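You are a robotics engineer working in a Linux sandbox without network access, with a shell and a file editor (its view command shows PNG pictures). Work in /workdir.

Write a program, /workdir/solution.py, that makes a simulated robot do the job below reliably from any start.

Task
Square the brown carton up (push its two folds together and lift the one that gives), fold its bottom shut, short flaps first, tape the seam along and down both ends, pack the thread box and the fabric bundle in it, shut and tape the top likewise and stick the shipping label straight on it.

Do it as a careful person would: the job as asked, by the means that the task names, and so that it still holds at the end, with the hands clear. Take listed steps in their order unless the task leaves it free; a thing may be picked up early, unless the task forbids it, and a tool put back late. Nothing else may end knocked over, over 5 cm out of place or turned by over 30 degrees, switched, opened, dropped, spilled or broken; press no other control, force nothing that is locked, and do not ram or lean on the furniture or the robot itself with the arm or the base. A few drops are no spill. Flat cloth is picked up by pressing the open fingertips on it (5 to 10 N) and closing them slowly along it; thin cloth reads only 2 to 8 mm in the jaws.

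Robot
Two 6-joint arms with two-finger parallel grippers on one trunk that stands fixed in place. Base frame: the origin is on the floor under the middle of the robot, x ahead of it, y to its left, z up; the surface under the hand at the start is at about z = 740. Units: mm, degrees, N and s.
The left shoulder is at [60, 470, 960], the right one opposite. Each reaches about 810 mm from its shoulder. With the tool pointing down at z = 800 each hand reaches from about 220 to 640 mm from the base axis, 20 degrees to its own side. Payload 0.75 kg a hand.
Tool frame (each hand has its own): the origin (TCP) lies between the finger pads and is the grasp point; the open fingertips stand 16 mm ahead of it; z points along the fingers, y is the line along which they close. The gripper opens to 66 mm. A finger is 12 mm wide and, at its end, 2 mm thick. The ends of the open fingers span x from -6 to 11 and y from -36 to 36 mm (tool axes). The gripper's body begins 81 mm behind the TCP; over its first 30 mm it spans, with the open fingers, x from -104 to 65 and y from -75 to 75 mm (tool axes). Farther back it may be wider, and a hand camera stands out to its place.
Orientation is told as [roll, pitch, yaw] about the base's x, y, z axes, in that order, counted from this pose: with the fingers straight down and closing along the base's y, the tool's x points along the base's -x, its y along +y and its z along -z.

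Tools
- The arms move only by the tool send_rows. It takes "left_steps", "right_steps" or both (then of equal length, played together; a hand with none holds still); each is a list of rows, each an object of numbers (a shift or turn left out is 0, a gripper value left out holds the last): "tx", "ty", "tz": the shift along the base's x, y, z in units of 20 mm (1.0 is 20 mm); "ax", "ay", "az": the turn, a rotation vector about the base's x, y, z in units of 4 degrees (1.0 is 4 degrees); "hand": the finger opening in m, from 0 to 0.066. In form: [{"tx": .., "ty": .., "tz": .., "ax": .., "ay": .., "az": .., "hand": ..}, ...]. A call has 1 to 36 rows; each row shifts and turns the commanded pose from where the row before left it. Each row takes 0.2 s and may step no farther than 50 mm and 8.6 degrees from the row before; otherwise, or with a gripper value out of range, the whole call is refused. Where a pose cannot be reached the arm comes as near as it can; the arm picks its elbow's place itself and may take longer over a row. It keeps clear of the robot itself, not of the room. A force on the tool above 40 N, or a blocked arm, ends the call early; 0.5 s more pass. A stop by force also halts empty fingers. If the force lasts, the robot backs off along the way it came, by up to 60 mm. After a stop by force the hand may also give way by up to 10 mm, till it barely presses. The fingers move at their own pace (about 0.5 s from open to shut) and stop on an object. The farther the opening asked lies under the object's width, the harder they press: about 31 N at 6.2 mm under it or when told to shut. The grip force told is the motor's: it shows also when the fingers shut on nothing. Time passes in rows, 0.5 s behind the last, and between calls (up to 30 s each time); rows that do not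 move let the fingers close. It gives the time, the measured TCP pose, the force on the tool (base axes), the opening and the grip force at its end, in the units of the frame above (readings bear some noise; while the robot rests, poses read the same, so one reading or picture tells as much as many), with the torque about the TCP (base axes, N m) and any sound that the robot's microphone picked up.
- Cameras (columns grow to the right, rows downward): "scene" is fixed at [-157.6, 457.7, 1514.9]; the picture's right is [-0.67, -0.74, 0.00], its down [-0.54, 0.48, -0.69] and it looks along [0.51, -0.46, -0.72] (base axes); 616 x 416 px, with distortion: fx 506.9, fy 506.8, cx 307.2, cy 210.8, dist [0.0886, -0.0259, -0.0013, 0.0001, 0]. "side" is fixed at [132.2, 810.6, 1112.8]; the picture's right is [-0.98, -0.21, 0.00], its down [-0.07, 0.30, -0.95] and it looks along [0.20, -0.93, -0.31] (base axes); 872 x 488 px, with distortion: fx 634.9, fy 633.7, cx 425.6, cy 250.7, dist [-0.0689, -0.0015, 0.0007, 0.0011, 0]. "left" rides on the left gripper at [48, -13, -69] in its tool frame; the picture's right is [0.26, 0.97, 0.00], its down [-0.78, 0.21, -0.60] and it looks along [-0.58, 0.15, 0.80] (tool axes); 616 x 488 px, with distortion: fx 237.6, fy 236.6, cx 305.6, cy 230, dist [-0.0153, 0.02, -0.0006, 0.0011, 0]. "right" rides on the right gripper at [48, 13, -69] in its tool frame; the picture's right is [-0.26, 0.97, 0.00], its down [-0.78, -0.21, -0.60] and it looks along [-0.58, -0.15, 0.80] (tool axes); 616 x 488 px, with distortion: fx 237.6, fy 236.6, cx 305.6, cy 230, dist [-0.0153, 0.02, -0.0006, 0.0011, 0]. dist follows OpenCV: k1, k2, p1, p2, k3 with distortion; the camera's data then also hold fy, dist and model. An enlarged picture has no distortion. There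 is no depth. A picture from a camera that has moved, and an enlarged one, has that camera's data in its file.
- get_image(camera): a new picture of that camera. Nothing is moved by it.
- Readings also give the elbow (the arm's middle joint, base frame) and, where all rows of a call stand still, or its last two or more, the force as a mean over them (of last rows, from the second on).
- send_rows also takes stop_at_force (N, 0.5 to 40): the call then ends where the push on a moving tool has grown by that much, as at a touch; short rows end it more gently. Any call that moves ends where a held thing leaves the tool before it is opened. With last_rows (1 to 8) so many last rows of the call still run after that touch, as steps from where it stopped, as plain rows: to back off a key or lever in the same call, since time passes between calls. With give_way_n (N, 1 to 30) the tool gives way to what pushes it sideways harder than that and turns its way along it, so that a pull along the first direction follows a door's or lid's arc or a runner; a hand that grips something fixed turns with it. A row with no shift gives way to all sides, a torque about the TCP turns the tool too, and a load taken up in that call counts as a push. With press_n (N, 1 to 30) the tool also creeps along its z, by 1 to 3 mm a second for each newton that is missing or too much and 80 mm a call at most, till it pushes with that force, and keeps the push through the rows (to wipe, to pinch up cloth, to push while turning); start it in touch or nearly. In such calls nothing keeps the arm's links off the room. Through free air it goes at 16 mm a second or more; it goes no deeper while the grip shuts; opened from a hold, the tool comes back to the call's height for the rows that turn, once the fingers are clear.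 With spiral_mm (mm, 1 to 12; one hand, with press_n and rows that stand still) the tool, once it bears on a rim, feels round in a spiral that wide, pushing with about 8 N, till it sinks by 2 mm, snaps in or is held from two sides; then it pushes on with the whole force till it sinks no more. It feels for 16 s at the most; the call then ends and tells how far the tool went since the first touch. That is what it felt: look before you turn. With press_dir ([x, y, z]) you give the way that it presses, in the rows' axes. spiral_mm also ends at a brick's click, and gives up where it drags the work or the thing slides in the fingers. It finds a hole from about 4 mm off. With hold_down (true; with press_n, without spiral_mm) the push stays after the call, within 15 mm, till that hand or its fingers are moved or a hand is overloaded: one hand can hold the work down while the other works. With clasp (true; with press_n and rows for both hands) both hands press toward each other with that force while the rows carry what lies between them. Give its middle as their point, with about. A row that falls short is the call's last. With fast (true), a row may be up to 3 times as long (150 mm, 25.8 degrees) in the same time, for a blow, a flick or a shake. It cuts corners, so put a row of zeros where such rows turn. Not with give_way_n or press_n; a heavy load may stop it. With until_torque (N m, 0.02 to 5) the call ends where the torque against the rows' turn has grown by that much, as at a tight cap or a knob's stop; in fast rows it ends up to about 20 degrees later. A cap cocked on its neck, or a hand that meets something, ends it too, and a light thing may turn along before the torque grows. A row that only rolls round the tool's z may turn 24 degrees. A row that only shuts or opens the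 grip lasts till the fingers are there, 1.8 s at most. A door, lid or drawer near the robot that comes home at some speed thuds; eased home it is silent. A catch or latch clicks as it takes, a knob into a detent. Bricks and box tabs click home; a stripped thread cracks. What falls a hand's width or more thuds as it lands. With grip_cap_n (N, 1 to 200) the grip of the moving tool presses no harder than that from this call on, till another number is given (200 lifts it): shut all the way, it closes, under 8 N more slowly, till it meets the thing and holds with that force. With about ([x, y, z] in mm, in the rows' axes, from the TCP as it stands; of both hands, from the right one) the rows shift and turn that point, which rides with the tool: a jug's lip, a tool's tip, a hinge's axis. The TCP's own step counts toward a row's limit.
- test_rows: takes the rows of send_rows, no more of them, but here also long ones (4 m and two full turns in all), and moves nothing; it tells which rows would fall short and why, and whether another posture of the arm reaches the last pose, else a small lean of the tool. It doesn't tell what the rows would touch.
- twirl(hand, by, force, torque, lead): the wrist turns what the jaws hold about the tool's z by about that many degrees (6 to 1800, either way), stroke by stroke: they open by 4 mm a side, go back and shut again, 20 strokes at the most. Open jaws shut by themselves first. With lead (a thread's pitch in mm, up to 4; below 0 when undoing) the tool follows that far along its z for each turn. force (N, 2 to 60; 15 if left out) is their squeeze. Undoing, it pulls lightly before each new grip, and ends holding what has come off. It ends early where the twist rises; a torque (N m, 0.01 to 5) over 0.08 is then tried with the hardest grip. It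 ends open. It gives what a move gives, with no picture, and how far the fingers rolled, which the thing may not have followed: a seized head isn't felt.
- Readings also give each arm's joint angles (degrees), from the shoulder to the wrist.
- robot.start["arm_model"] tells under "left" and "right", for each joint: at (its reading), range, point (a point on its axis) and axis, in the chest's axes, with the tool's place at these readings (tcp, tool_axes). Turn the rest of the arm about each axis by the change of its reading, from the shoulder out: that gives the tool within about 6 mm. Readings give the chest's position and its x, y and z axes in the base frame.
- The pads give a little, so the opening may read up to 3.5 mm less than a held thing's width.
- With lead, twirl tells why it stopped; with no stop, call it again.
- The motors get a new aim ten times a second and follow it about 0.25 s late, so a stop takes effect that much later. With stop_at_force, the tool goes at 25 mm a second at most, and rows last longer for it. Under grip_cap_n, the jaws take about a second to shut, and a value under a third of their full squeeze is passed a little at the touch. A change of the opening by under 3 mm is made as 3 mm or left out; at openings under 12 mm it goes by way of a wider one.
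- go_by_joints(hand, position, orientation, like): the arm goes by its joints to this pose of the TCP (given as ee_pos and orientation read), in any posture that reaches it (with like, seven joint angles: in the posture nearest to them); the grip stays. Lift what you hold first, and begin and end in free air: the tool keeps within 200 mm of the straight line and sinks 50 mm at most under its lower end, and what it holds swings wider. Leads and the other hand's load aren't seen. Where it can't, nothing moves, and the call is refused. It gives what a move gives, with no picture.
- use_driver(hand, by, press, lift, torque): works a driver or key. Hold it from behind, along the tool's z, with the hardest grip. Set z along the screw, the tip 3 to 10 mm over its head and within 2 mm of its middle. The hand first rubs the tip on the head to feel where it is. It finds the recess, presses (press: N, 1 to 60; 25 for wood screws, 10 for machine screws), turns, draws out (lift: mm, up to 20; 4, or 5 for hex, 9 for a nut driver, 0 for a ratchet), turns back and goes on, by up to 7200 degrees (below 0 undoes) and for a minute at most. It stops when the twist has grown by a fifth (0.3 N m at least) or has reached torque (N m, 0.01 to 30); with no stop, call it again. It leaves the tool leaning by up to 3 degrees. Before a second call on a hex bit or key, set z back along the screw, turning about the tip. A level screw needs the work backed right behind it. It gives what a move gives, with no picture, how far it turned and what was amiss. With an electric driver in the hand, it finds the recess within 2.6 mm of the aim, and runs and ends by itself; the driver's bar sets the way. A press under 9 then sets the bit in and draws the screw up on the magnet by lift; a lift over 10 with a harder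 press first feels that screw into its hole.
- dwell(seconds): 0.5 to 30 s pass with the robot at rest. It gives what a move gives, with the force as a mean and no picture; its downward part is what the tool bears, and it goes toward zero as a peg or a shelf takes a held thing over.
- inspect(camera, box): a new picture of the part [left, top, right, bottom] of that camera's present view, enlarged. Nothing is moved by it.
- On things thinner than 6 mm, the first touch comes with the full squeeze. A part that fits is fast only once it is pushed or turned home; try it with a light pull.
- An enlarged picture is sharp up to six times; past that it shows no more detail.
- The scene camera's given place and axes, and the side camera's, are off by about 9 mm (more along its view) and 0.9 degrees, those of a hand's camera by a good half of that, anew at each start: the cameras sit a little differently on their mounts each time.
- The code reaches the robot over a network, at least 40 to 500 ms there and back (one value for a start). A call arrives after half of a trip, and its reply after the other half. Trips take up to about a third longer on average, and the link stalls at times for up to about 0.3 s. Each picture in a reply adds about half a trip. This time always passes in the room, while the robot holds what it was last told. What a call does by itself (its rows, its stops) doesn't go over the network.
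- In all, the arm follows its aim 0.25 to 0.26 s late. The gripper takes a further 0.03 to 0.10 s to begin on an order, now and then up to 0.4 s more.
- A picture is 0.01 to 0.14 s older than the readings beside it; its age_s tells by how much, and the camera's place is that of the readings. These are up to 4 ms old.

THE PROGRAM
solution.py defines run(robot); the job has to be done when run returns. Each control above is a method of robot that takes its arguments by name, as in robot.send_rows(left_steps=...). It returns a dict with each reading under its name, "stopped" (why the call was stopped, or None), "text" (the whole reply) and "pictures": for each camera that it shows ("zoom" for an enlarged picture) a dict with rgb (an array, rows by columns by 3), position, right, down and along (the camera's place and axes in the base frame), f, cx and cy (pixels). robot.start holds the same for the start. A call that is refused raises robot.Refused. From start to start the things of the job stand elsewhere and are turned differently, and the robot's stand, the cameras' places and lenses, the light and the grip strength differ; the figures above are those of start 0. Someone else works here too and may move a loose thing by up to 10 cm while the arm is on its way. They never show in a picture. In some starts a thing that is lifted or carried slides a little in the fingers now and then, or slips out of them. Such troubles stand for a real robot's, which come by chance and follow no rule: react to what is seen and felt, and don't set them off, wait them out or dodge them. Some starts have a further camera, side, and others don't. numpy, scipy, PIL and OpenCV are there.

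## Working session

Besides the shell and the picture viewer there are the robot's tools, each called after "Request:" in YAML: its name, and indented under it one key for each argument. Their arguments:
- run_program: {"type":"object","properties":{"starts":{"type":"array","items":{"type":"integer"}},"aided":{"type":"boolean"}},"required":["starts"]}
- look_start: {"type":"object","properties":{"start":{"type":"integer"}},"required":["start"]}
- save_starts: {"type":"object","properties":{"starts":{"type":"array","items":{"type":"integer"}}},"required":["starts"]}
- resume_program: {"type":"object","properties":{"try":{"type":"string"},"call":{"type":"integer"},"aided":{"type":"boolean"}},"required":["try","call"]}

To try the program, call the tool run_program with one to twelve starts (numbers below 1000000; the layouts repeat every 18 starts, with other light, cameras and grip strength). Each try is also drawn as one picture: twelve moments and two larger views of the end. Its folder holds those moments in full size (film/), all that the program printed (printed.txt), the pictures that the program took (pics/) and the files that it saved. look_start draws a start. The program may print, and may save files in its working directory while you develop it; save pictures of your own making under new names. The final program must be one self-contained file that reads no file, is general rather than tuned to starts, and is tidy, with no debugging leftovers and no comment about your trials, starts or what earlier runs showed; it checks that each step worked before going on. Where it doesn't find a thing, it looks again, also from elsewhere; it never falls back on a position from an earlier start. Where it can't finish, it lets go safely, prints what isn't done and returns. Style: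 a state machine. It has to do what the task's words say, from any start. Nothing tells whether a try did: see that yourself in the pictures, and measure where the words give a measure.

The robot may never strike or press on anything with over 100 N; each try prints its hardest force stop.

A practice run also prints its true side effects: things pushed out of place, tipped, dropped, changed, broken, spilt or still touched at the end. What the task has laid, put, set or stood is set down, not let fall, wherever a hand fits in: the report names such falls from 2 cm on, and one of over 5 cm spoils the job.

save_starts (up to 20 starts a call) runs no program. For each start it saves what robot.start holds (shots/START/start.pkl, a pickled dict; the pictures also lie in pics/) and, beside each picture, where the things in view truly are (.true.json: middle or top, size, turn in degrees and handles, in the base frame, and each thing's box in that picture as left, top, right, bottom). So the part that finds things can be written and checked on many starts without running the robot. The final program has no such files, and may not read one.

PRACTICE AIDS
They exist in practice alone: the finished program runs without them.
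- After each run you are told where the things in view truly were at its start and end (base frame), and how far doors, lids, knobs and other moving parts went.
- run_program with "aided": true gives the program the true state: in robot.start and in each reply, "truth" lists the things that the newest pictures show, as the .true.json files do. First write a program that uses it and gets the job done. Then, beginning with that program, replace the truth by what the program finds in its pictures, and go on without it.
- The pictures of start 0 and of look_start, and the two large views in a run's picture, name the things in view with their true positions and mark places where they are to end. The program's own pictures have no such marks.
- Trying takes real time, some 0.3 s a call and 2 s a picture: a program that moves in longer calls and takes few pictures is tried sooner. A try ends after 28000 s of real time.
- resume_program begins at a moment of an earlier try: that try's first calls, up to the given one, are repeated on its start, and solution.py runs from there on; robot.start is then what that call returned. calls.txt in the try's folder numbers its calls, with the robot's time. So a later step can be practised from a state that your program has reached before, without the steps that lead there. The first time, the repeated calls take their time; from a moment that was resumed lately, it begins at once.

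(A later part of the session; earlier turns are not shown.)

```bash
cd /workdir && cat src/h_tape.py src/j_label.py
```

```text
# ---------------------------------------------------------------- taping

SEAM_END = HALF[0] + CARD + ROLLER_RADIUS  # the roller's middle, as it touches an end wall
LEG = 44.0                                 # so far the tape goes down each end
ROLLING_PUSH = 12.5


def gun_hold(pitch=GUN_PITCH, tcp=(-61, -18, 0)):
    """The tool in the gun's frame: on the handle, with the camera toward the nose."""
    return Pose(tcp, ry(-pitch) @ DOWN @ rz(180))


def rollable(hand, pose, limit=168.0):
    """The pose, rolled just enough about the fingers for the wrist to reach it."""
    roll = inverse(hand, pose)[5]
    return pose @ Pose(R=rz(-SIDE[hand] * (np.clip(roll, -limit, limit) - roll)))


def gun_at(box, x, z, tilt, y=0.0):
    """The gun's pose with the roller's middle x along the seam and z over the top."""
    return box @ Pose((x, y, z + CARD), ry(tilt) @ NOSE_DOWN) @ Pose(-ROLLER)


def rolling(hold, box, x, z, tilt, y=0.0, push=(0, 0)):
    """The hand's pose for that, pushing along and up. Under load the gun twists a little about the fingers."""
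    gun = gun_at(box, x, z, tilt, y)
    hand = gun @ hold
    force = box.R @ (push[0], 0, push[1])
    load = hand.pushing(force, gun(ROLLER)).push + hand.pushing(GUN_WEIGHT * EZ, gun(GUN_BALANCE)).push
    twist = np.clip(0.007 * load[3:] @ hand.R[:, 2], -6, 6)
    return (hand @ Pose(R=rz(twist))).pushing(force, gun(ROLLER))


def in_gun_reach(box):
    """Whether the gun can be taken from end to end of a carton that stands so."""
    stations = ((SEAM_END + 14, -LEG, -11), (SEAM_END + 4, 24, -15), (-SEAM_END, -LEG, -68))
    return min(ease("right", rolling(gun_hold(), box, *station)) for station in stations) > 9 and not astray(box, 60, 18)


def gun_grip(lying):
    """The hand on the handle of the gun as it lies."""
    return rollable("right", lying @ gun_hold(5, (-48, -17, 5)))


def holds_gun(job):
    return 15 < job.arms.opening["right"] < 36


def gun_aloft(job):
    """Two poses high over the gun's place: as it was picked up, and turned for the seam."""
    high = gun_grip(job.gun_home).shifted(230 * EZ)
    return high, Pose(high.p + 40 * EZ, axes(-EZ, y=rolling(job.gun_hold, work_place(0), 0, 0, 0).R[:, 1]))


def take_gun(job):
    """Picks the tape gun up; in a light grip it tips, nose down, until its handle rests against the hand."""
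    arms = job.arms
    job.eyes.thing("tape gun", "right")
    lying = job.approach("tape gun", lambda: {"right": gun_grip(job.eyes.pose("tape gun")).shifted(65 * EZ)}, {"right": 56})
    job.gun_home = job.gun_home or lying
    job.must(arms.move({"right": gun_grip(lying)}, step=9), "met something at the tape gun")
    arms.grip({"right": 0}, rows=7, grip_cap_n=12)
    job.note("gripped")
    job.must(holds_gun(job), "missed the tape gun")
    arms.carry("right", GUN_WEIGHT, gun_hold().inv()(GUN_BALANCE))
    job.must(arms.shift({"right": 230 * EZ}, step=14), "could not lift the tape gun")
    arms.grip({"right": 0}, grip_cap_n=200)
    job.note("up")
    job.gun_hold = job.eyes.gun_hold()
    return line_up_gun


class Roller:
    """Steers the tape gun's roller over the carton, which the left hand holds down.

    A station is the roller's x, z and tilt, and its push along and up. All is told in the carton's frame.
    """

    def __init__(self, job):
        self.job, self.arms, self.box, self.holding = job, job.arms, job.box, job.arms.aim["left"]
        self.nearest = self.box.inv()(job.arms.tip("left"))[0] + 40  # that the roller may come to the left fingertips
        self.gun = self.lag = None

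    def go(self, *stations, step=5, steer=(0, 0, 0)):
        """Goes through the stations. What the roller then lags along the axes to steer is made up on the next way."""
        arms, box = self.arms, self.box
        right = [rolling(self.job.gun_hold, box, x, z, tilt, 2 * ramp(-x, -40, 110) - tilt / 17 - 1, push) for x, z, tilt, *push in stations]
        left = [self.holding.pushing(self.holding.push[:3] - 0.6 * along * (abs(along) > 2) * box.R[:, 0]) for *_, along, _ in stations]
        self.job.must(arms.move({"left": left, "right": right}, step=step, spin=3), "the tape gun was stopped on the carton")
        wanted = gun_at(box, *stations[-1][:3])
        self.gun = arms.at["right"] @ right[-1].inv() @ wanted
        self.lag = (wanted(ROLLER) - self.gun(ROLLER)) @ box.R
        arms.drives["right"].bias.p += box.R @ (0.85 * np.clip(self.lag, -14, 14) * steer)

    def reach(self, station, steer, step=5):
        """Goes to a station and corrects the roller's place there."""
        for _ in range(3):
            self.go(station, step=step, steer=steer)
            if np.abs(self.lag * steer).max() < 3:
                return

    def stick(self, x, z, tilt, way):
        """Presses on an end wall harder and harder till the tape is heard; gives the push with which to roll on."""
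        self.arms.sounds.clear()
        for push in (5, 6, 7, 8):
            self.go((x, z, tilt, push * way, 0), steer=(0, 0.5, 0.5))
            if "rip" in self.arms.sounds:
                break
        return (push + 1.5) * way

    def look(self, axes=(1, 1, 1)):
        """Corrects the carton's place by where the roller is seen on it. Gives the error, or None if it isn't seen."""
        error = self.job.eyes.gun_error(self.box, self.gun)
        if error is not None:
            self.box = self.box.shifted(-self.box.R @ (error * axes))
        return error

    def listen(self, where):
        """The tape rips as it is laid, and snaps if it parts."""
        self.job.must("rip" in self.arms.sounds and "snap" not in self.arms.sounds, "the tape did not stick " + where)
        self.arms.sounds.clear()


def line_up_gun(job):
    """Holds the roller over the seam in sight of the left camera, until it is seen where it is meant to be."""
    arms = job.arms
    roller = job.roller = Roller(job)
    job.strip_sounded_right[job.end] = False
    arms.swing({"right": gun_aloft(job)[1]})
    arms.swing({"right": rolling(job.gun_hold, job.box, 75, 55, -15, -140)})
    job.must(arms.move({"right": rolling(job.gun_hold, job.box, 65, 40, -15)}, step=15), "met something over the carton")
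    arms.settle(["right"])
    job.gun_hold = job.eyes.gun_hold()
    for attempt in range(4):
        roller.reach((roller.nearest + 14, 26, -15, 0, 0), (1, 1, 1), step=8)
        error = roller.look()
        job.note("hover")
        if error is not None and np.abs(error).max() < 5 + 2 * attempt:
            return tape_far_half
    raise Trouble("the roller is not seen over the seam")


def tape_far_half(job):
    """Starts the strip on the far end, and rolls it up and along the seam as far as the left fingers."""
    arms, roller, end = job.arms, job.roller, SEAM_END
    roller.go((end + 16, 26, -13, 0, 0), (end + 16, -LEG, -11, 0, 0), step=12)
    arms.settle(["right"])
    roller.reach((end + 8, -LEG, -11, 0, 0), (0, 1, 1))
    job.note("ready")
    roller.go((end, -LEG, -11, 0, 0))
    push = roller.stick(end, -LEG, -11, -1)
    job.note("on far")
    roller.go((end, -26, -12, push, 0), steer=(0, 1, 1))
    roller.reach((end, -10, -13, push, 0), (0, 1, 1))
    roller.box = roller.box.shifted(-0.7 * roller.lag[0] * roller.box.R[:, 0])
    job.note("far top")
    roller.listen("to the far end")
    roller.go((end + 5, -6, -15, 0, 0), (end + 5, 24, -15, 0, 0), step=10)
    arms.settle(["right"])
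    roller.reach((95, 22, -15, 0, 0), (1, 1, 1), step=10)
    job.note("over")
    roller.go((95, ROLLER_RADIUS, -15, 0, -5), steer=(1, 1, 0))
    job.must(roller.lag[2] < 12, "the roller missed the top")
    roller.box = roller.box.shifted(-0.7 * roller.lag[2] * EZ)
    roller.reach((95, ROLLER_RADIUS, -15, 0, -ROLLING_PUSH), (1, 1, 0))
    job.note("on top")
    roller.go((72, ROLLER_RADIUS, -15, -1, -ROLLING_PUSH), step=8, steer=EY)
    roller.go((roller.nearest + 22, ROLLER_RADIUS, -15, -1, -ROLLING_PUSH), step=8, steer=EY)
    roller.look(EY)
    roller.go((roller.nearest, ROLLER_RADIUS, -15, -1, -ROLLING_PUSH), step=8, steer=EY)
    roller.look(EY)
    job.note("mid")
    roller.listen("along the seam")
    return tape_near_half


def tape_near_half(job):
    """The left hand moves aside; the strip goes on along the seam and down the near end, and is cut off there."""
    arms, roller, box, end = job.arms, job.roller, job.box, SEAM_END
    side = box @ tool((0, 56, CARD), leaning(EY, 50, EY))
    arms.move({"left": Pose(roller.holding.p + box.R @ (-45, 25, 50), roller.holding.R)}, step=12)
    arms.swing({"left": Pose(box((-80, 130, 80)), roller.holding.toward(side, 0.5).R)})
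    arms.swing({"left": side.shifted(box.R @ (0, 25, 45))})
    arms.move({"left": side.shifted(20 * EZ)})
    arms.settle(["left"])
    roller.holding = side.pushing(-15 * EZ)
    job.must(arms.move({"left": roller.holding}, step=8), "could not hold the carton")
    job.note("side")
    for x, tilt in ((-8, -15), (-40, -17), (-72, -20), (-98, -25)):
        roller.go((x, ROLLER_RADIUS, tilt, -1, -ROLLING_PUSH), step=8, steer=(x < -50, 1, 0))
    job.note("off")
    roller.listen("along the seam")
    roller.go((-105, ROLLER_RADIUS, -30, 0, 0), step=30)
    job.gun_hold = job.eyes.gun_hold()
    roller.go((-end - 10, 6, -45, 0, 0), (-end - 10, -10, -66, 0, 0), step=30)
    arms.settle(["right"])
    roller.reach((-end - 5, -10, -68, 0, 0), (0, 1, 1))
    job.note("round")
    job.must("snap" not in arms.sounds, "the tape parted at the near edge")
    roller.go((-end, -10, -68, 0, 0))
    push = roller.stick(-end, -10, -68, 1)
    job.note("edge")
    roller.go((-end, -26, -68, push, 0), steer=(0, 1, 1))
    roller.go((-end, -LEG, -68, push, 0), steer=(0, 1, 0))
    job.note("wall")
    roller.listen("to the near end")
    job.strip_sounded_right[job.end] = True
    for tilt in (-48, -38, -30):
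        if "snap" not in arms.sounds:
            roller.go((-end, -LEG, tilt, 2, 0), step=12)
    job.note("cut")
    return leave_seam


def leave_seam(job):
    """Takes the gun off to the right of the carton, which the left hand holds down till then."""
    arms, box = job.arms, job.box
    if not holds_gun(job):
        return start_over
    x, y, z = (box.inv() @ arms.at["right"] @ job.gun_hold.inv())(ROLLER)
    if y > -130:
        arms.move({"left": arms.aim["left"].pushing(-17 * (arms.tip("left")[2] < box.p[2] + 20) * EZ)})
        off_wall = (12 * np.sign(x) * (abs(x) > HALF[0]), 0, 15)
        arms.move({"right": [arms.aim["right"].shifted(box.R @ off_wall).pushing(np.zeros(3)),
                             rolling(job.gun_hold, box, x + off_wall[0], 40, -25 if x < 0 else -12, -60)]}, step=15)
        arms.move({"right": rolling(job.gun_hold, box, 0.4 * x, 50, -10, -190),
                   "left": Pose(arms.aim["left"].p + box.R @ (0, 50, 70), arms.aim["left"].R)})
    return return_gun


def lift_gun(job):
    """Lifts the gun, if the hand still has it, so that it can be laid back."""
    arms = job.arms
    if not holds_gun(job):
        return start_over
    arms.carry("right", GUN_WEIGHT, gun_hold().inv()(GUN_BALANCE))
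    arms.shift({"right": max(TABLE + 250 - arms.at["right"].p[2], 20) * EZ}, step=14)
    arms.grip({"right": 0}, grip_cap_n=200)
    arms.settle(["right"])
    return return_gun


def return_gun(job):
    """Sets the gun's nose down where it lay and lowers its handle round that point."""
    arms = job.arms
    high, turned = gun_aloft(job)
    nose = job.gun_home((ROLLER[0] + ROLLER_RADIUS, 0, 0)) * (1, 1, 0) + (TABLE + 3) * EZ
    level = gun_grip(job.gun_home).shifted(job.gun_home.R @ (-10, 0, -2))

    def lowered(dip):
        return Pose(level.turned(job.gun_home.R @ (0, dip, 0), nose).p, level.R)

    arms.swing({"right": turned})
    arms.swing({"right": high})
    arms.move({"right": lowered(43).shifted(25 * EZ)})
    arms.settle(["right"])
    job.note("over")
    arms.move({"right": lowered(43)}, step=8, grips={"right": 0}, grip_cap_n=12)
    arms.carry("right", 1.5)
    job.must(arms.move({"right": [lowered(a) for a in range(40, -1, -4)]}, step=10), "could not lay the tape gun down")
    job.note("down")
    arms.carry("right", 0)
    arms.grip({"right": 50}, grip_cap_n=200)
    arms.shift({"right": -70 * level.R[:, 2] + 60 * EZ}, step=20)
    job.note("laid")
    job.gun_home = None
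    return look_at_carton
# ---------------------------------------------------------------- the label

LABEL = vec(114, 76)  # its frame has its origin in its middle and x from the end that stands out of the feeder
PINCH = 14.0          # so much of it is between the fingers


def label_hold(slant, camera):
    """The left tool in the label's frame: the fingers over and under its free end."""
    ahead = rz(slant) @ (cos(25), 0, -sin(25))
    return tool((PINCH - LABEL[0] / 2, 0, 0), axes(ahead, x=camera * rz(slant) @ EY))


def label_place(box):
    return box @ Pose((0, 30, CARD))


def next_when_sealed(job):
    """The state that follows for the packed and taped carton; None when the job is done."""
    job.label = job.eyes.stuck_label()
    job.note("label %s" % (job.label and np.r_[job.box.inv()(job.label.p)[:2], wrap(job.label.yaw - job.box.yaw, 180)]))
    if not job.label:
        return shift_carton if astray(job.box, 50, 18) else take_label
    return None if job.wiped else wipe_label


def take_label(job):
    """Pinches the end of the label that stands out and draws it off the feeder."""
    arms = job.arms

    def grip(hold, along=0.0, up=0.0):
        label = facing_away(job.eyes.pose("label"), "left")
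        return (label @ hold).shifted(label.R @ (along, 0, up))

    def merit(hold):
        poses = [grip(hold), grip(hold, -110, 30), grip(hold, -45, 70), label_place(job.box) @ hold]
        return min(25, *(ease("left", pose) for pose in poses)) - abs(heading(hold.R[:, 2])) / 3

    job.eyes.thing("label", "left")
    hold = job.label_hold = max((label_hold(slant, camera) for slant in range(-30, 31, 10) for camera in (1, -1)), key=merit)
    job.approach("label", lambda: {"left": grip(hold, -45, 70)}, {"left": 36})
    job.must(arms.move({"left": grip(hold, -35, 5)}, step=12), "met something at the label")
    arms.settle(["left"])
    job.note("pregrasp")
    job.must(arms.move({"left": grip(hold)}, step=6), "met something at the label")
    arms.grip({"left": 0})
    job.note("pinched")
    job.must(arms.move({"left": [grip(hold, -50, 6), grip(hold, -100, 31)]}, step=7), "could not draw the label off")
    job.note("drawn")
    arms.shift({"left": 70 * EZ})
    job.note("up")
    return lay_label


def label_finger(label, x, y=0.0, height=0.0, push=0.0):
    """The right hand's shut fingers on the label."""
    return (label @ tool((x, y, height), leaning(-EY, 28, -EY))).pushing(-push * EZ)


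def lay_label(job):
    """Lays the label down from its far end, and holds it there while the left fingers leave it."""
    arms = job.arms
    job.find_carton(["right"])
    place, hold = label_place(job.box), job.label_hold
    free = LABEL[0] - PINCH

    def lowered(angle):
        """The label, stuck at its far end, rising to the fingers at this angle."""
        return (place @ hold).shifted(place.R @ (free * (1 - cos(angle)), 0, free * sin(angle) + 2))

    arms.move({"left": Pose(np.r_[arms.aim["left"].p[:2], lowered(42).p[2] + 45], arms.aim["left"].R)})
    job.must(arms.move({"left": lowered(42).shifted(30 * EZ)}), "could not carry the label")
    arms.settle(["left"])
    job.note("label over")
    job.must(arms.move({"left": [lowered(a) for a in (42, 34, 26, 18, 11, 5)]}, step=7), "could not lay the label down")
    job.note("label laid")
    arms.travel({"right": label_finger(place, 45, 0, 30)}, grips={"right": 0})
    job.must(arms.move({"right": [label_finger(place, 45), label_finger(place, 45, push=7), label_finger(place, 0, push=7)]}, step=8),
             "could not press the label")
    job.note("pressed")
    arms.move({"left": lowered(5).shifted(7 * EZ)}, rows=4, grips={"left": 14})
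    job.note("opened")
    arms.shift({"left": place.R @ (-35, 0, 3)}, step=5)
    job.note("out")
    arms.shift({"left": place.R @ (-40, 70, 70)})
    arms.move({"right": [label_finger(place, -50, push=7), label_finger(place, -50, 0, 60)]}, step=12)
    return look_at_carton


def wipe_label(job):
    """Strokes the label down from its middle to its ends and corners."""
    arms = job.arms
    label = job.label @ Pose(R=rz(180 * (job.label.R[:, 0] @ job.box.R[:, 0] < 0)))
    arms.travel({"right": label_finger(label, 0, 0, 30)}, grips={"right": 0})
    strokes = []
    for x, y in ((-52, 0), (52, 0), (-52, 26), (-52, -26), (52, -26), (52, 26)):
        strokes += [label_finger(label, *spot) for spot in ((0, y / 3, 14), (0, y / 3, 0, 7), (x / 4, y, 0, 7), (x, y, 0, 7), (x, y, 14))]
    job.must(arms.move({"right": strokes}, step=14), "could not wipe the label on")
    job.note("wiped")
    arms.shift({"right": (0, -80, 70)})
    job.wiped = True
    return look_at_carton
```

```bash
cd /workdir && cat src/g_shut.py src/i_pack.py
```

```text
# ---------------------------------------------------------------- shutting an end

def work_place(height):
    """Where the standing carton is in easy reach of both hands and of the tape gun."""
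    return flat_pose(*((396, -50) if height > TABLE + HEIGHT + FLAP / 2 else (418, -42)), -23, height)


def astray(box, distance, angle):
    """Whether the carton stands farther than that from the work place."""
    return max(box.gap(work_place(box.p[2])) / vec(distance, angle)) > 1


def next_when_standing(job):
    """The state that follows for a standing carton, by how far its upper end is shut."""
    long, short = [job.flaps[h] for h in HANDS], [job.flaps["near"], job.flaps["far"]]
    taped = job.eyes.taped_share() if job.end in job.strip_sounded_right else 0
    if taped > 0.9 and job.strip_sounded_right[job.end]:
        job.sealed.add(job.end)
    if job.end in job.sealed:
        return turn_over if job.end == "bottom" else next_when_sealed(job)
    if taped > 0.25 or min(long) > 38:
        return hold_shut if in_gun_reach(job.box) else shift_carton
    if max(long) > 22:
        return fold_long_flaps
    if job.end not in job.splayed or max(long) > -4 or astray(job.box, 40, 13):
        return place_carton
    if job.end == "top" and still_to_pack(job):
        return pack
    return fold_long_flaps if min(short) > 62 else fold_short_flaps


def long_flap_pinch(hand, angle):
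    """A hand's hold on the upper edge of the long flap on its side."""
    x, tilt = {"left": (-35, 35), "right": (20, 0)}[hand]
    upright = Pose((x, SIDE[hand] * (HALF[1] + CARD / 2), 57), axes((sin(tilt), 0, -cos(tilt)), x=-EX))
    return flap(hand, angle) @ flap(hand, 0).inv() @ upright


def place_carton(job):
    """Carries the open carton to the work place by its long flaps and bends them out of the way."""
    arms = job.arms
    splay = {"left": -10, "right": -14}
    holds = {h: long_flap_pinch(h, min(splay[h], job.flaps[h])) for h in HANDS}

    def astride(hand):
        return job.box @ Pose(long_flap_pinch(hand, job.flaps[hand]).p, holds[hand].R)

    box = job.approach("carton", lambda: {h: astride(h).shifted(65 * EZ) for h in HANDS})
    job.must(arms.move({h: [astride(h), box @ holds[h]] for h in HANDS}, step=10), "met something at the long flaps")
    arms.grip(dict.fromkeys(HANDS, 0), rows=5)
    job.note("pinched")
    job.must(min(arms.opening.values()) > 1, "missed a long flap")
    goal = work_place(box.p[2])
    way = [box.toward(goal, s).shifted(12 * EZ) for s in np.linspace(0, 1, 8)] + [goal.shifted(-3 * EZ)]
    job.must(arms.move({h: [p @ holds[h] for p in way] for h in HANDS}, step=14, spin=4), "could not carry the carton")
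    job.note("carried")

    def bent(share):
        return {h: goal.shifted(-5 * EZ) @ long_flap_pinch(h, splay[h] + share * out) for h, out in (("left", -40), ("right", -56))}

    job.must(arms.move({h: [bent(s)[h] for s in np.linspace(0, 1, 11)] for h in HANDS}), "could not bend the flaps out")
    job.robot.dwell(seconds=1.5)
    job.note("bent")
    arms.move({h: [bent(s)[h] for s in (0.8, 0.6, 0.4, 0.3)] for h in HANDS})
    arms.grip(dict.fromkeys(HANDS, 50))
    arms.shift({h: -50 * arms.at[h].R[:, 2] + 20 * EZ for h in HANDS})
    job.splayed.add(job.end)
    return look_at_carton


def short_flap_push(hand, angle):
    """Shut fingers on the outer face of a short flap: the left hand's on the near one, the right's on the far."""
    back = np.interp(angle, (105, 135), (0.34, 0.12))
    name, across, lean, roll = {"left": ("near", 5, (back, 0.09), 30), "right": ("far", 30, (-0.1, 0.53), -115)}[hand]
    spot = flap(name, angle)((0, CARD, 60)) + across * EY
    return tool(spot, axes((*lean, -1), x=rz(roll) @ EX), (2, 0, TIP))


def fold_short_flaps(job):
    """Bends both short flaps well past level, so that they stay nearly shut by themselves."""
    arms = job.arms
    first = {"left": job.flaps["near"] - 25, "right": job.flaps["far"] - 25}
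    deepest = 138 if job.end == "bottom" else 124
    outside = {h: short_flap_push(h, first[h]) for h in HANDS}
    box = job.approach("carton", lambda: {h: job.box @ outside[h].shifted((0, 40 * SIDE[h], 55)) for h in HANDS}, dict.fromkeys(HANDS, 0))
    job.must(arms.move({h: box @ outside[h] for h in HANDS}, step=14), "met something beside the short flaps")
    arms.move({h: [box @ short_flap_push(h, a) for a in np.linspace(first[h], deepest, 16)] for h in HANDS}, step=11)
    job.robot.dwell(seconds=3)
    job.note("deep")
    arms.move({h: [box @ short_flap_push(h, a) for a in (120, 100, 80, 60)] for h in HANDS}, step=14)
    arms.shift({h: -80 * arms.aim[h].R[:, 2] for h in HANDS})
    return look_at_carton


def right_flap_push(angle, x=55.0):
    """The right hand's shut fingers on the outer face of the right flap."""
    return tool(flap("right", angle)((-x, CARD, 52)), leaning(-EY, 22, -EY))


def astride_seam(angle=90.0):
    """The open left hand with one fingertip on the left flap; once that is shut, the other is on the right one."""
    return tool(flap("left", angle)((-18, CARD, 60 - angle / 8)), leaning(-EX, 58, EX), (-4, -WIDE / 2, TIP))


def fold_long_flaps(job):
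    """The right hand holds the short flaps down until the left flap covers them; then the right flap follows."""
    arms = job.arms
    tilt, covered = (80, 75) if job.end == "bottom" else (61, 63)
    uncovered = job.flaps["left"] < 22

    def between(height, aside=0.0):
        return job.box @ tool((0, 13 - aside, height), leaning(-EY, 22, -EY))

    def edge(angle, back=0.0):
        return job.box @ flap("left", angle) @ Pose((-88 - back, CARD / 2, 52), axes((sin(tilt), 0, -cos(tilt)), x=EZ))

    def outside(height):
        return job.box @ right_flap_push(job.flaps["right"], -25).shifted((0, -50, height))

    box = job.approach("carton", lambda: {"right": between(105, 25) if uncovered else outside(60),
                                          "left": edge(job.flaps["left"], 70).shifted(70 * EZ)})
    first, angles = job.flaps["left"], job.flaps
    job.must(arms.move({"right": between(40) if uncovered else arms.aim["right"], "left": edge(first, 50)}, step=15),
             "met something over the flaps")
    arms.settle(HANDS)
    job.note("above")
    job.must(arms.move({"right": between(-24) if uncovered else arms.aim["right"], "left": edge(first)}, step=7),
             "could not press the short flaps down")
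    arms.grip({"left": 0})
    job.note("down")
    job.must(arms.opening["left"] > 1, "missed the left flap")
    job.must(arms.move({"left": [edge(a).shifted(-5 * EZ) for a in np.linspace(first, 55, 12)]}, step=6), "the left flap jams")
    job.note("B55")
    if uncovered:
        job.must(arms.move({"right": [between(20, 20), between(115, 45)]}), "the right hand is caught")
    arms.move({"left": [edge(a).shifted(-6 * EZ) for a in (60, covered)], "right": [outside(75), outside(60)]},
              step=15, grips={"right": 0})
    job.note("B75")
    job.must(arms.move({"right": outside(0)}, step=15), "met something beside the right flap")
    way = [box @ right_flap_push(a, np.interp(a, (55, 85), (-25, 55))).shifted(-2 * EZ) for a in np.linspace(angles["right"], 85, 14)]
    job.must(arms.move({"right": way + [(box @ right_flap_push(90)).pushing(-8 * EZ)]}, step=12), "the right flap jams")
    job.note("A90")
    arms.grip({"left": 20})
    arms.move({"left": edge(covered, 48).shifted(14 * EZ)}, step=10)
    job.note("left out")
    above = box @ astride_seam(15).shifted(25 * EZ)
    arms.move({"left": [above.shifted(box.R @ (-80, 0, 5)), above]}, step=15, grips={"left": WIDE})
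    arms.settle(["left"])
    job.must(arms.move({"left": [box @ astride_seam(a) for a in range(15, 91, 15)]}, step=8), "the left flap jams")
    return hand_over


def hold_shut(job):
    """Puts both hands back on long flaps that have stayed nearly shut."""
    arms = job.arms
    holds = {"left": astride_seam(), "right": right_flap_push(90)}
    box = job.approach("carton", lambda: {h: (job.box @ holds[h]).shifted(75 * EZ) for h in HANDS}, {"right": 0})
    job.must(arms.move({"left": box @ holds["left"], "right": (box @ holds["right"]).pushing(-8 * EZ)}, step=10),
             "could not press the flaps down")
    return hand_over


def shift_carton(job):
    """Clasps the shut carton between the open hands and carries it to the work place."""
    arms, goal = job.arms, work_place(job.box.p[2])
    holds = {h: easiest(h, [job.box, goal], [tool((0, SIDE[h] * (HALF[1] + CARD), -30), leaning(SIDE[h] * EY, 35, camera * SIDE[h] * EY))
                                             for camera in (-1, 1)]) for h in HANDS}

    def clasp(hand, box, gap=0.0, push=0.0):
        outward = SIDE[hand] * box.R[:, 1]
        return (box @ holds[hand]).shifted(gap * outward).pushing(-push * outward)

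    box = job.approach("carton", lambda: {h: clasp(h, job.box, 25).shifted(80 * EZ) for h in HANDS})
    job.must(arms.move({h: [clasp(h, box, 20), clasp(h, box), clasp(h, box, push=10)] for h in HANDS}, step=10),
             "could not clasp the carton")
    way = [box.toward(goal, s).shifted(20 * EZ) for s in np.linspace(0, 1, 9)] + [goal.shifted(-3 * EZ)]
    job.must(arms.move({h: [clasp(h, pose, push=10) for pose in way] for h in HANDS}, step=10, spin=3), "could not carry the carton")
    job.note("slid")
    arms.move({h: [clasp(h, goal), clasp(h, goal, 25), clasp(h, goal, 25).shifted(60 * EZ)] for h in HANDS}, step=12)
    return look_at_carton


def hand_over(job):
    """Leaves the left hand holding both long flaps shut, and frees the right one."""
    arms, box = job.arms, job.box
    job.must(arms.move({"left": (box @ astride_seam()).pushing(-19 * EZ)}), "could not hold the carton")
    arms.move({"right": box @ right_flap_push(90).shifted((0, -40, 70))})
    job.note("held")
    job.find_carton(["right"])
    off = job.box.inv()(arms.tip("left")) - astride_seam()((0, 0, TIP))
    job.must((np.abs(off) < (28, 20, 14)).all(), "the left hand is not astride the shut seam")
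    job.must(in_gun_reach(job.box), "the carton is out of the tape gun's reach")
    return take_gun
# ---------------------------------------------------------------- turning over and packing

def facing_away(thing, hand):
    """The frame of a thing that looks the same from both ends, with its x away from a hand's shoulder."""
    return thing @ Pose(R=rz(180 * (thing.R[:, 0] @ (thing.p - shoulder(hand)) < 0)))


def tipping(start, goal, reach, stand):
    """The way of a carton's middle while it is tipped by 90 degrees, near side up, just over the table.

    It reaches so far ahead of its middle, and stands so far under it.
    """
    way = []
    for angle in np.arange(0, 91, 7.5):
        pose = start.toward(goal, angle / 90) @ Pose(R=ry(angle))
        pose.p[2] = TABLE + reach * sin(angle) + stand * cos(angle) + 15
        way.append(pose)
    return way + [way[-1].shifted(-17 * EZ)]


def side_flap_holds(span, height, pitch, splay):
    """Both hands' holds, from the lying carton's middle, on the two upright flaps at its near end."""
    return {h: Pose((-106, SIDE[h] * (span + CARD / 2), height), axes((cos(pitch), 0, -sin(pitch)), x=-EZ))
            .turned(-SIDE[h] * splay * EZ, vec(-HEIGHT / 2, SIDE[h] * span, 0)) for h in HANDS}


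def stand_up(job, holds, reach, stand, goal):
    """Stands the lying carton up on its far end."""
    arms = job.arms

    def middle():
        return flat_pose(*job.box.p[:2], job.box.yaw, TABLE + stand)

    def astride(hand, back=0.0):
        return middle() @ holds[hand].shifted(-SIDE[hand] * 9 * EY) @ Pose(-back * EZ)

    job.approach("carton", lambda: {h: astride(h, 55) for h in HANDS})
    lying = middle()
    job.must(arms.move({h: [astride(h), lying @ holds[h]] for h in HANDS}, step=10), "met something at the flaps")
    arms.grip(dict.fromkeys(HANDS, 0), rows=5)
    job.note("pinched")
    job.must(min(arms.opening.values()) > 1, "missed a flap")
    job.must(arms.move({h: [pose @ holds[h] for pose in tipping(lying, goal, reach, stand)] for h in HANDS}, step=14, spin=4),
             "could not stand the carton up")
    job.note("stood")
    arms.grip(dict.fromkeys(HANDS, 50))
    arms.shift({h: 50 * EZ + goal.R @ (-15, 10 * SIDE[h], 0) for h in HANDS})


def turn_over(job):
    """Clasps the carton between the open hands and lays it on its far end."""
    arms = job.arms

    def middle():
        return job.box.shifted(-HEIGHT / 2 * EZ)

    def slanted(hand, slant):
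        side = SIDE[hand]
        return tool((-42, side * (HALF[1] + CARD), 4),
                    axes((sin(slant), -side * cos(slant), 0), x=-vec(cos(slant), side * sin(slant), 0)))

    first = {h: easiest(h, [middle()], [slanted(h, s) for s in slants]) for h, slants in (("left", (28, 20, 36)), ("right", (10, 3, -4, 18)))}
    last = {"left": slanted("left", 28), "right": slanted("right", 20)}

    def clasp(hand, share, gap=0.0, push=0.0):
        pose = way[round(share * (len(way) - 1))] if share else middle()
        outward = SIDE[hand] * pose.R[:, 1]
        return (pose @ first[hand].toward(last[hand], share)).shifted(gap * outward).pushing(-push * outward)

    job.approach("carton", lambda: {h: clasp(h, 0, 35) for h in HANDS}, dict.fromkeys(HANDS, 56))
    job.stances = ("bottom", "tipped")
    way = [pose.shifted(3 * EZ) for pose in tipping(middle(), flat_pose(450, -30, -3), HALF[0] + CARD, HEIGHT / 2 + FLAP)]
    way[-1] = way[-2].shifted(-20 * EZ)
    job.must(arms.move({h: [clasp(h, 0), clasp(h, 0, push=9)] for h in HANDS}, step=8), "could not clasp the carton")
    job.note("clasped")
    job.must(arms.move({h: [clasp(h, s, push=9) for s in np.linspace(0.01, 1, len(way))] for h in HANDS}, step=12, spin=4),
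             "could not tip the carton")
    job.note("tipped")
    arms.move({h: [clasp(h, 1), clasp(h, 1, 35)] for h in HANDS}, step=10)
    return look_at_carton


def stand_on_bottom(job):
    """Takes the tipped carton by its long flaps and stands it on its taped bottom."""
    job.stances = ("tipped", "top")
    stand_up(job, side_flap_holds(HALF[1], 12, 20, 17), HEIGHT / 2 + CARD, HALF[0] + CARD, flat_pose(402, -30, -4))
    return look_at_carton


GOODS = {"thread box": ("left", vec(125, 52, 44)), "fabric bundle": ("right", vec(130, 54, 38))}


def still_to_pack(job):
    """The goods that are not in the carton: what was taken there counts once it has been seen in it."""
    job.packed |= {name for name in job.taken if job.eyes.shows_inside(name)}
    return [name for name in GOODS if name not in job.packed]


def pack(job):
    """Lays the next of the goods into the carton, lengthwise against the wall across from the hand."""
    arms = job.arms
    name = still_to_pack(job)[0]
    hand, size = GOODS[name]
    side = SIDE[hand]
    hold = tool((0, 0, size[2] - 21), leaning(-EX, 12, -EX))

    def grip(height):
        return {hand: (facing_away(job.eyes.pose(name), hand) @ hold).shifted(height * EZ)}

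    def inside(across, height, tilt):
        """The thing's underside so far across, and its lower edge so high over the floor."""
        lift = CARD - HEIGHT + height + size[1] / 2 * sin(tilt)
        return job.box @ Pose((-3, -side * across, lift), rx(-side * tilt)) @ hold

    job.eyes.thing(name, hand)
    job.approach(name, lambda: grip(70))
    job.must(arms.move(grip(0), step=8), "met something at the " + name)
    arms.grip({hand: 0}, rows=5)
    job.note("gripped")
    job.must(arms.opening[hand] > 35, "missed the " + name)
    job.taken[name] = grip(0)[hand]
    arms.carry(hand, 1.0)
    job.must(arms.shift({hand: 80 * EZ}, step=14), "could not lift the " + name)
    job.find_carton([other for other in HANDS if other != hand])
    arms.travel({hand: inside(0, 195, 10)}, margin=55)
    job.note("carried")
    job.must(arms.opening[hand] > 35, "lost the " + name)
    job.must(arms.move({hand: [inside(5, 95, 12), inside(42, 55, 20)]}, step=12), "could not get into the carton")
    job.must(arms.move({hand: inside(44, 8, 20)}, step=8), "could not lay the " + name + " down")
    job.note("in")
    arms.carry(hand, 0)
    arms.grip({hand: size[1] + 10})
    job.note("let go")
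    arms.move({hand: [inside(32, 50, 20), inside(5, 110, 12), inside(0, 170, 10)]}, step=12)
    return look_at_carton


def put_back(job):
    """Sets goods that a hand still has down where they were taken."""
    arms = job.arms
    for name, grip in job.taken.items():
        hand, size = GOODS[name]
        if name not in job.packed and 35 < arms.opening[hand] < size[1] + 4:
            arms.shift({hand: max(TABLE + 210 - arms.at[hand].p[2], 20) * EZ}, step=14)
            arms.travel({hand: grip.shifted(70 * EZ)}, margin=55)
            arms.move({hand: grip.shifted(2 * EZ)}, step=8)
    return start_over
```

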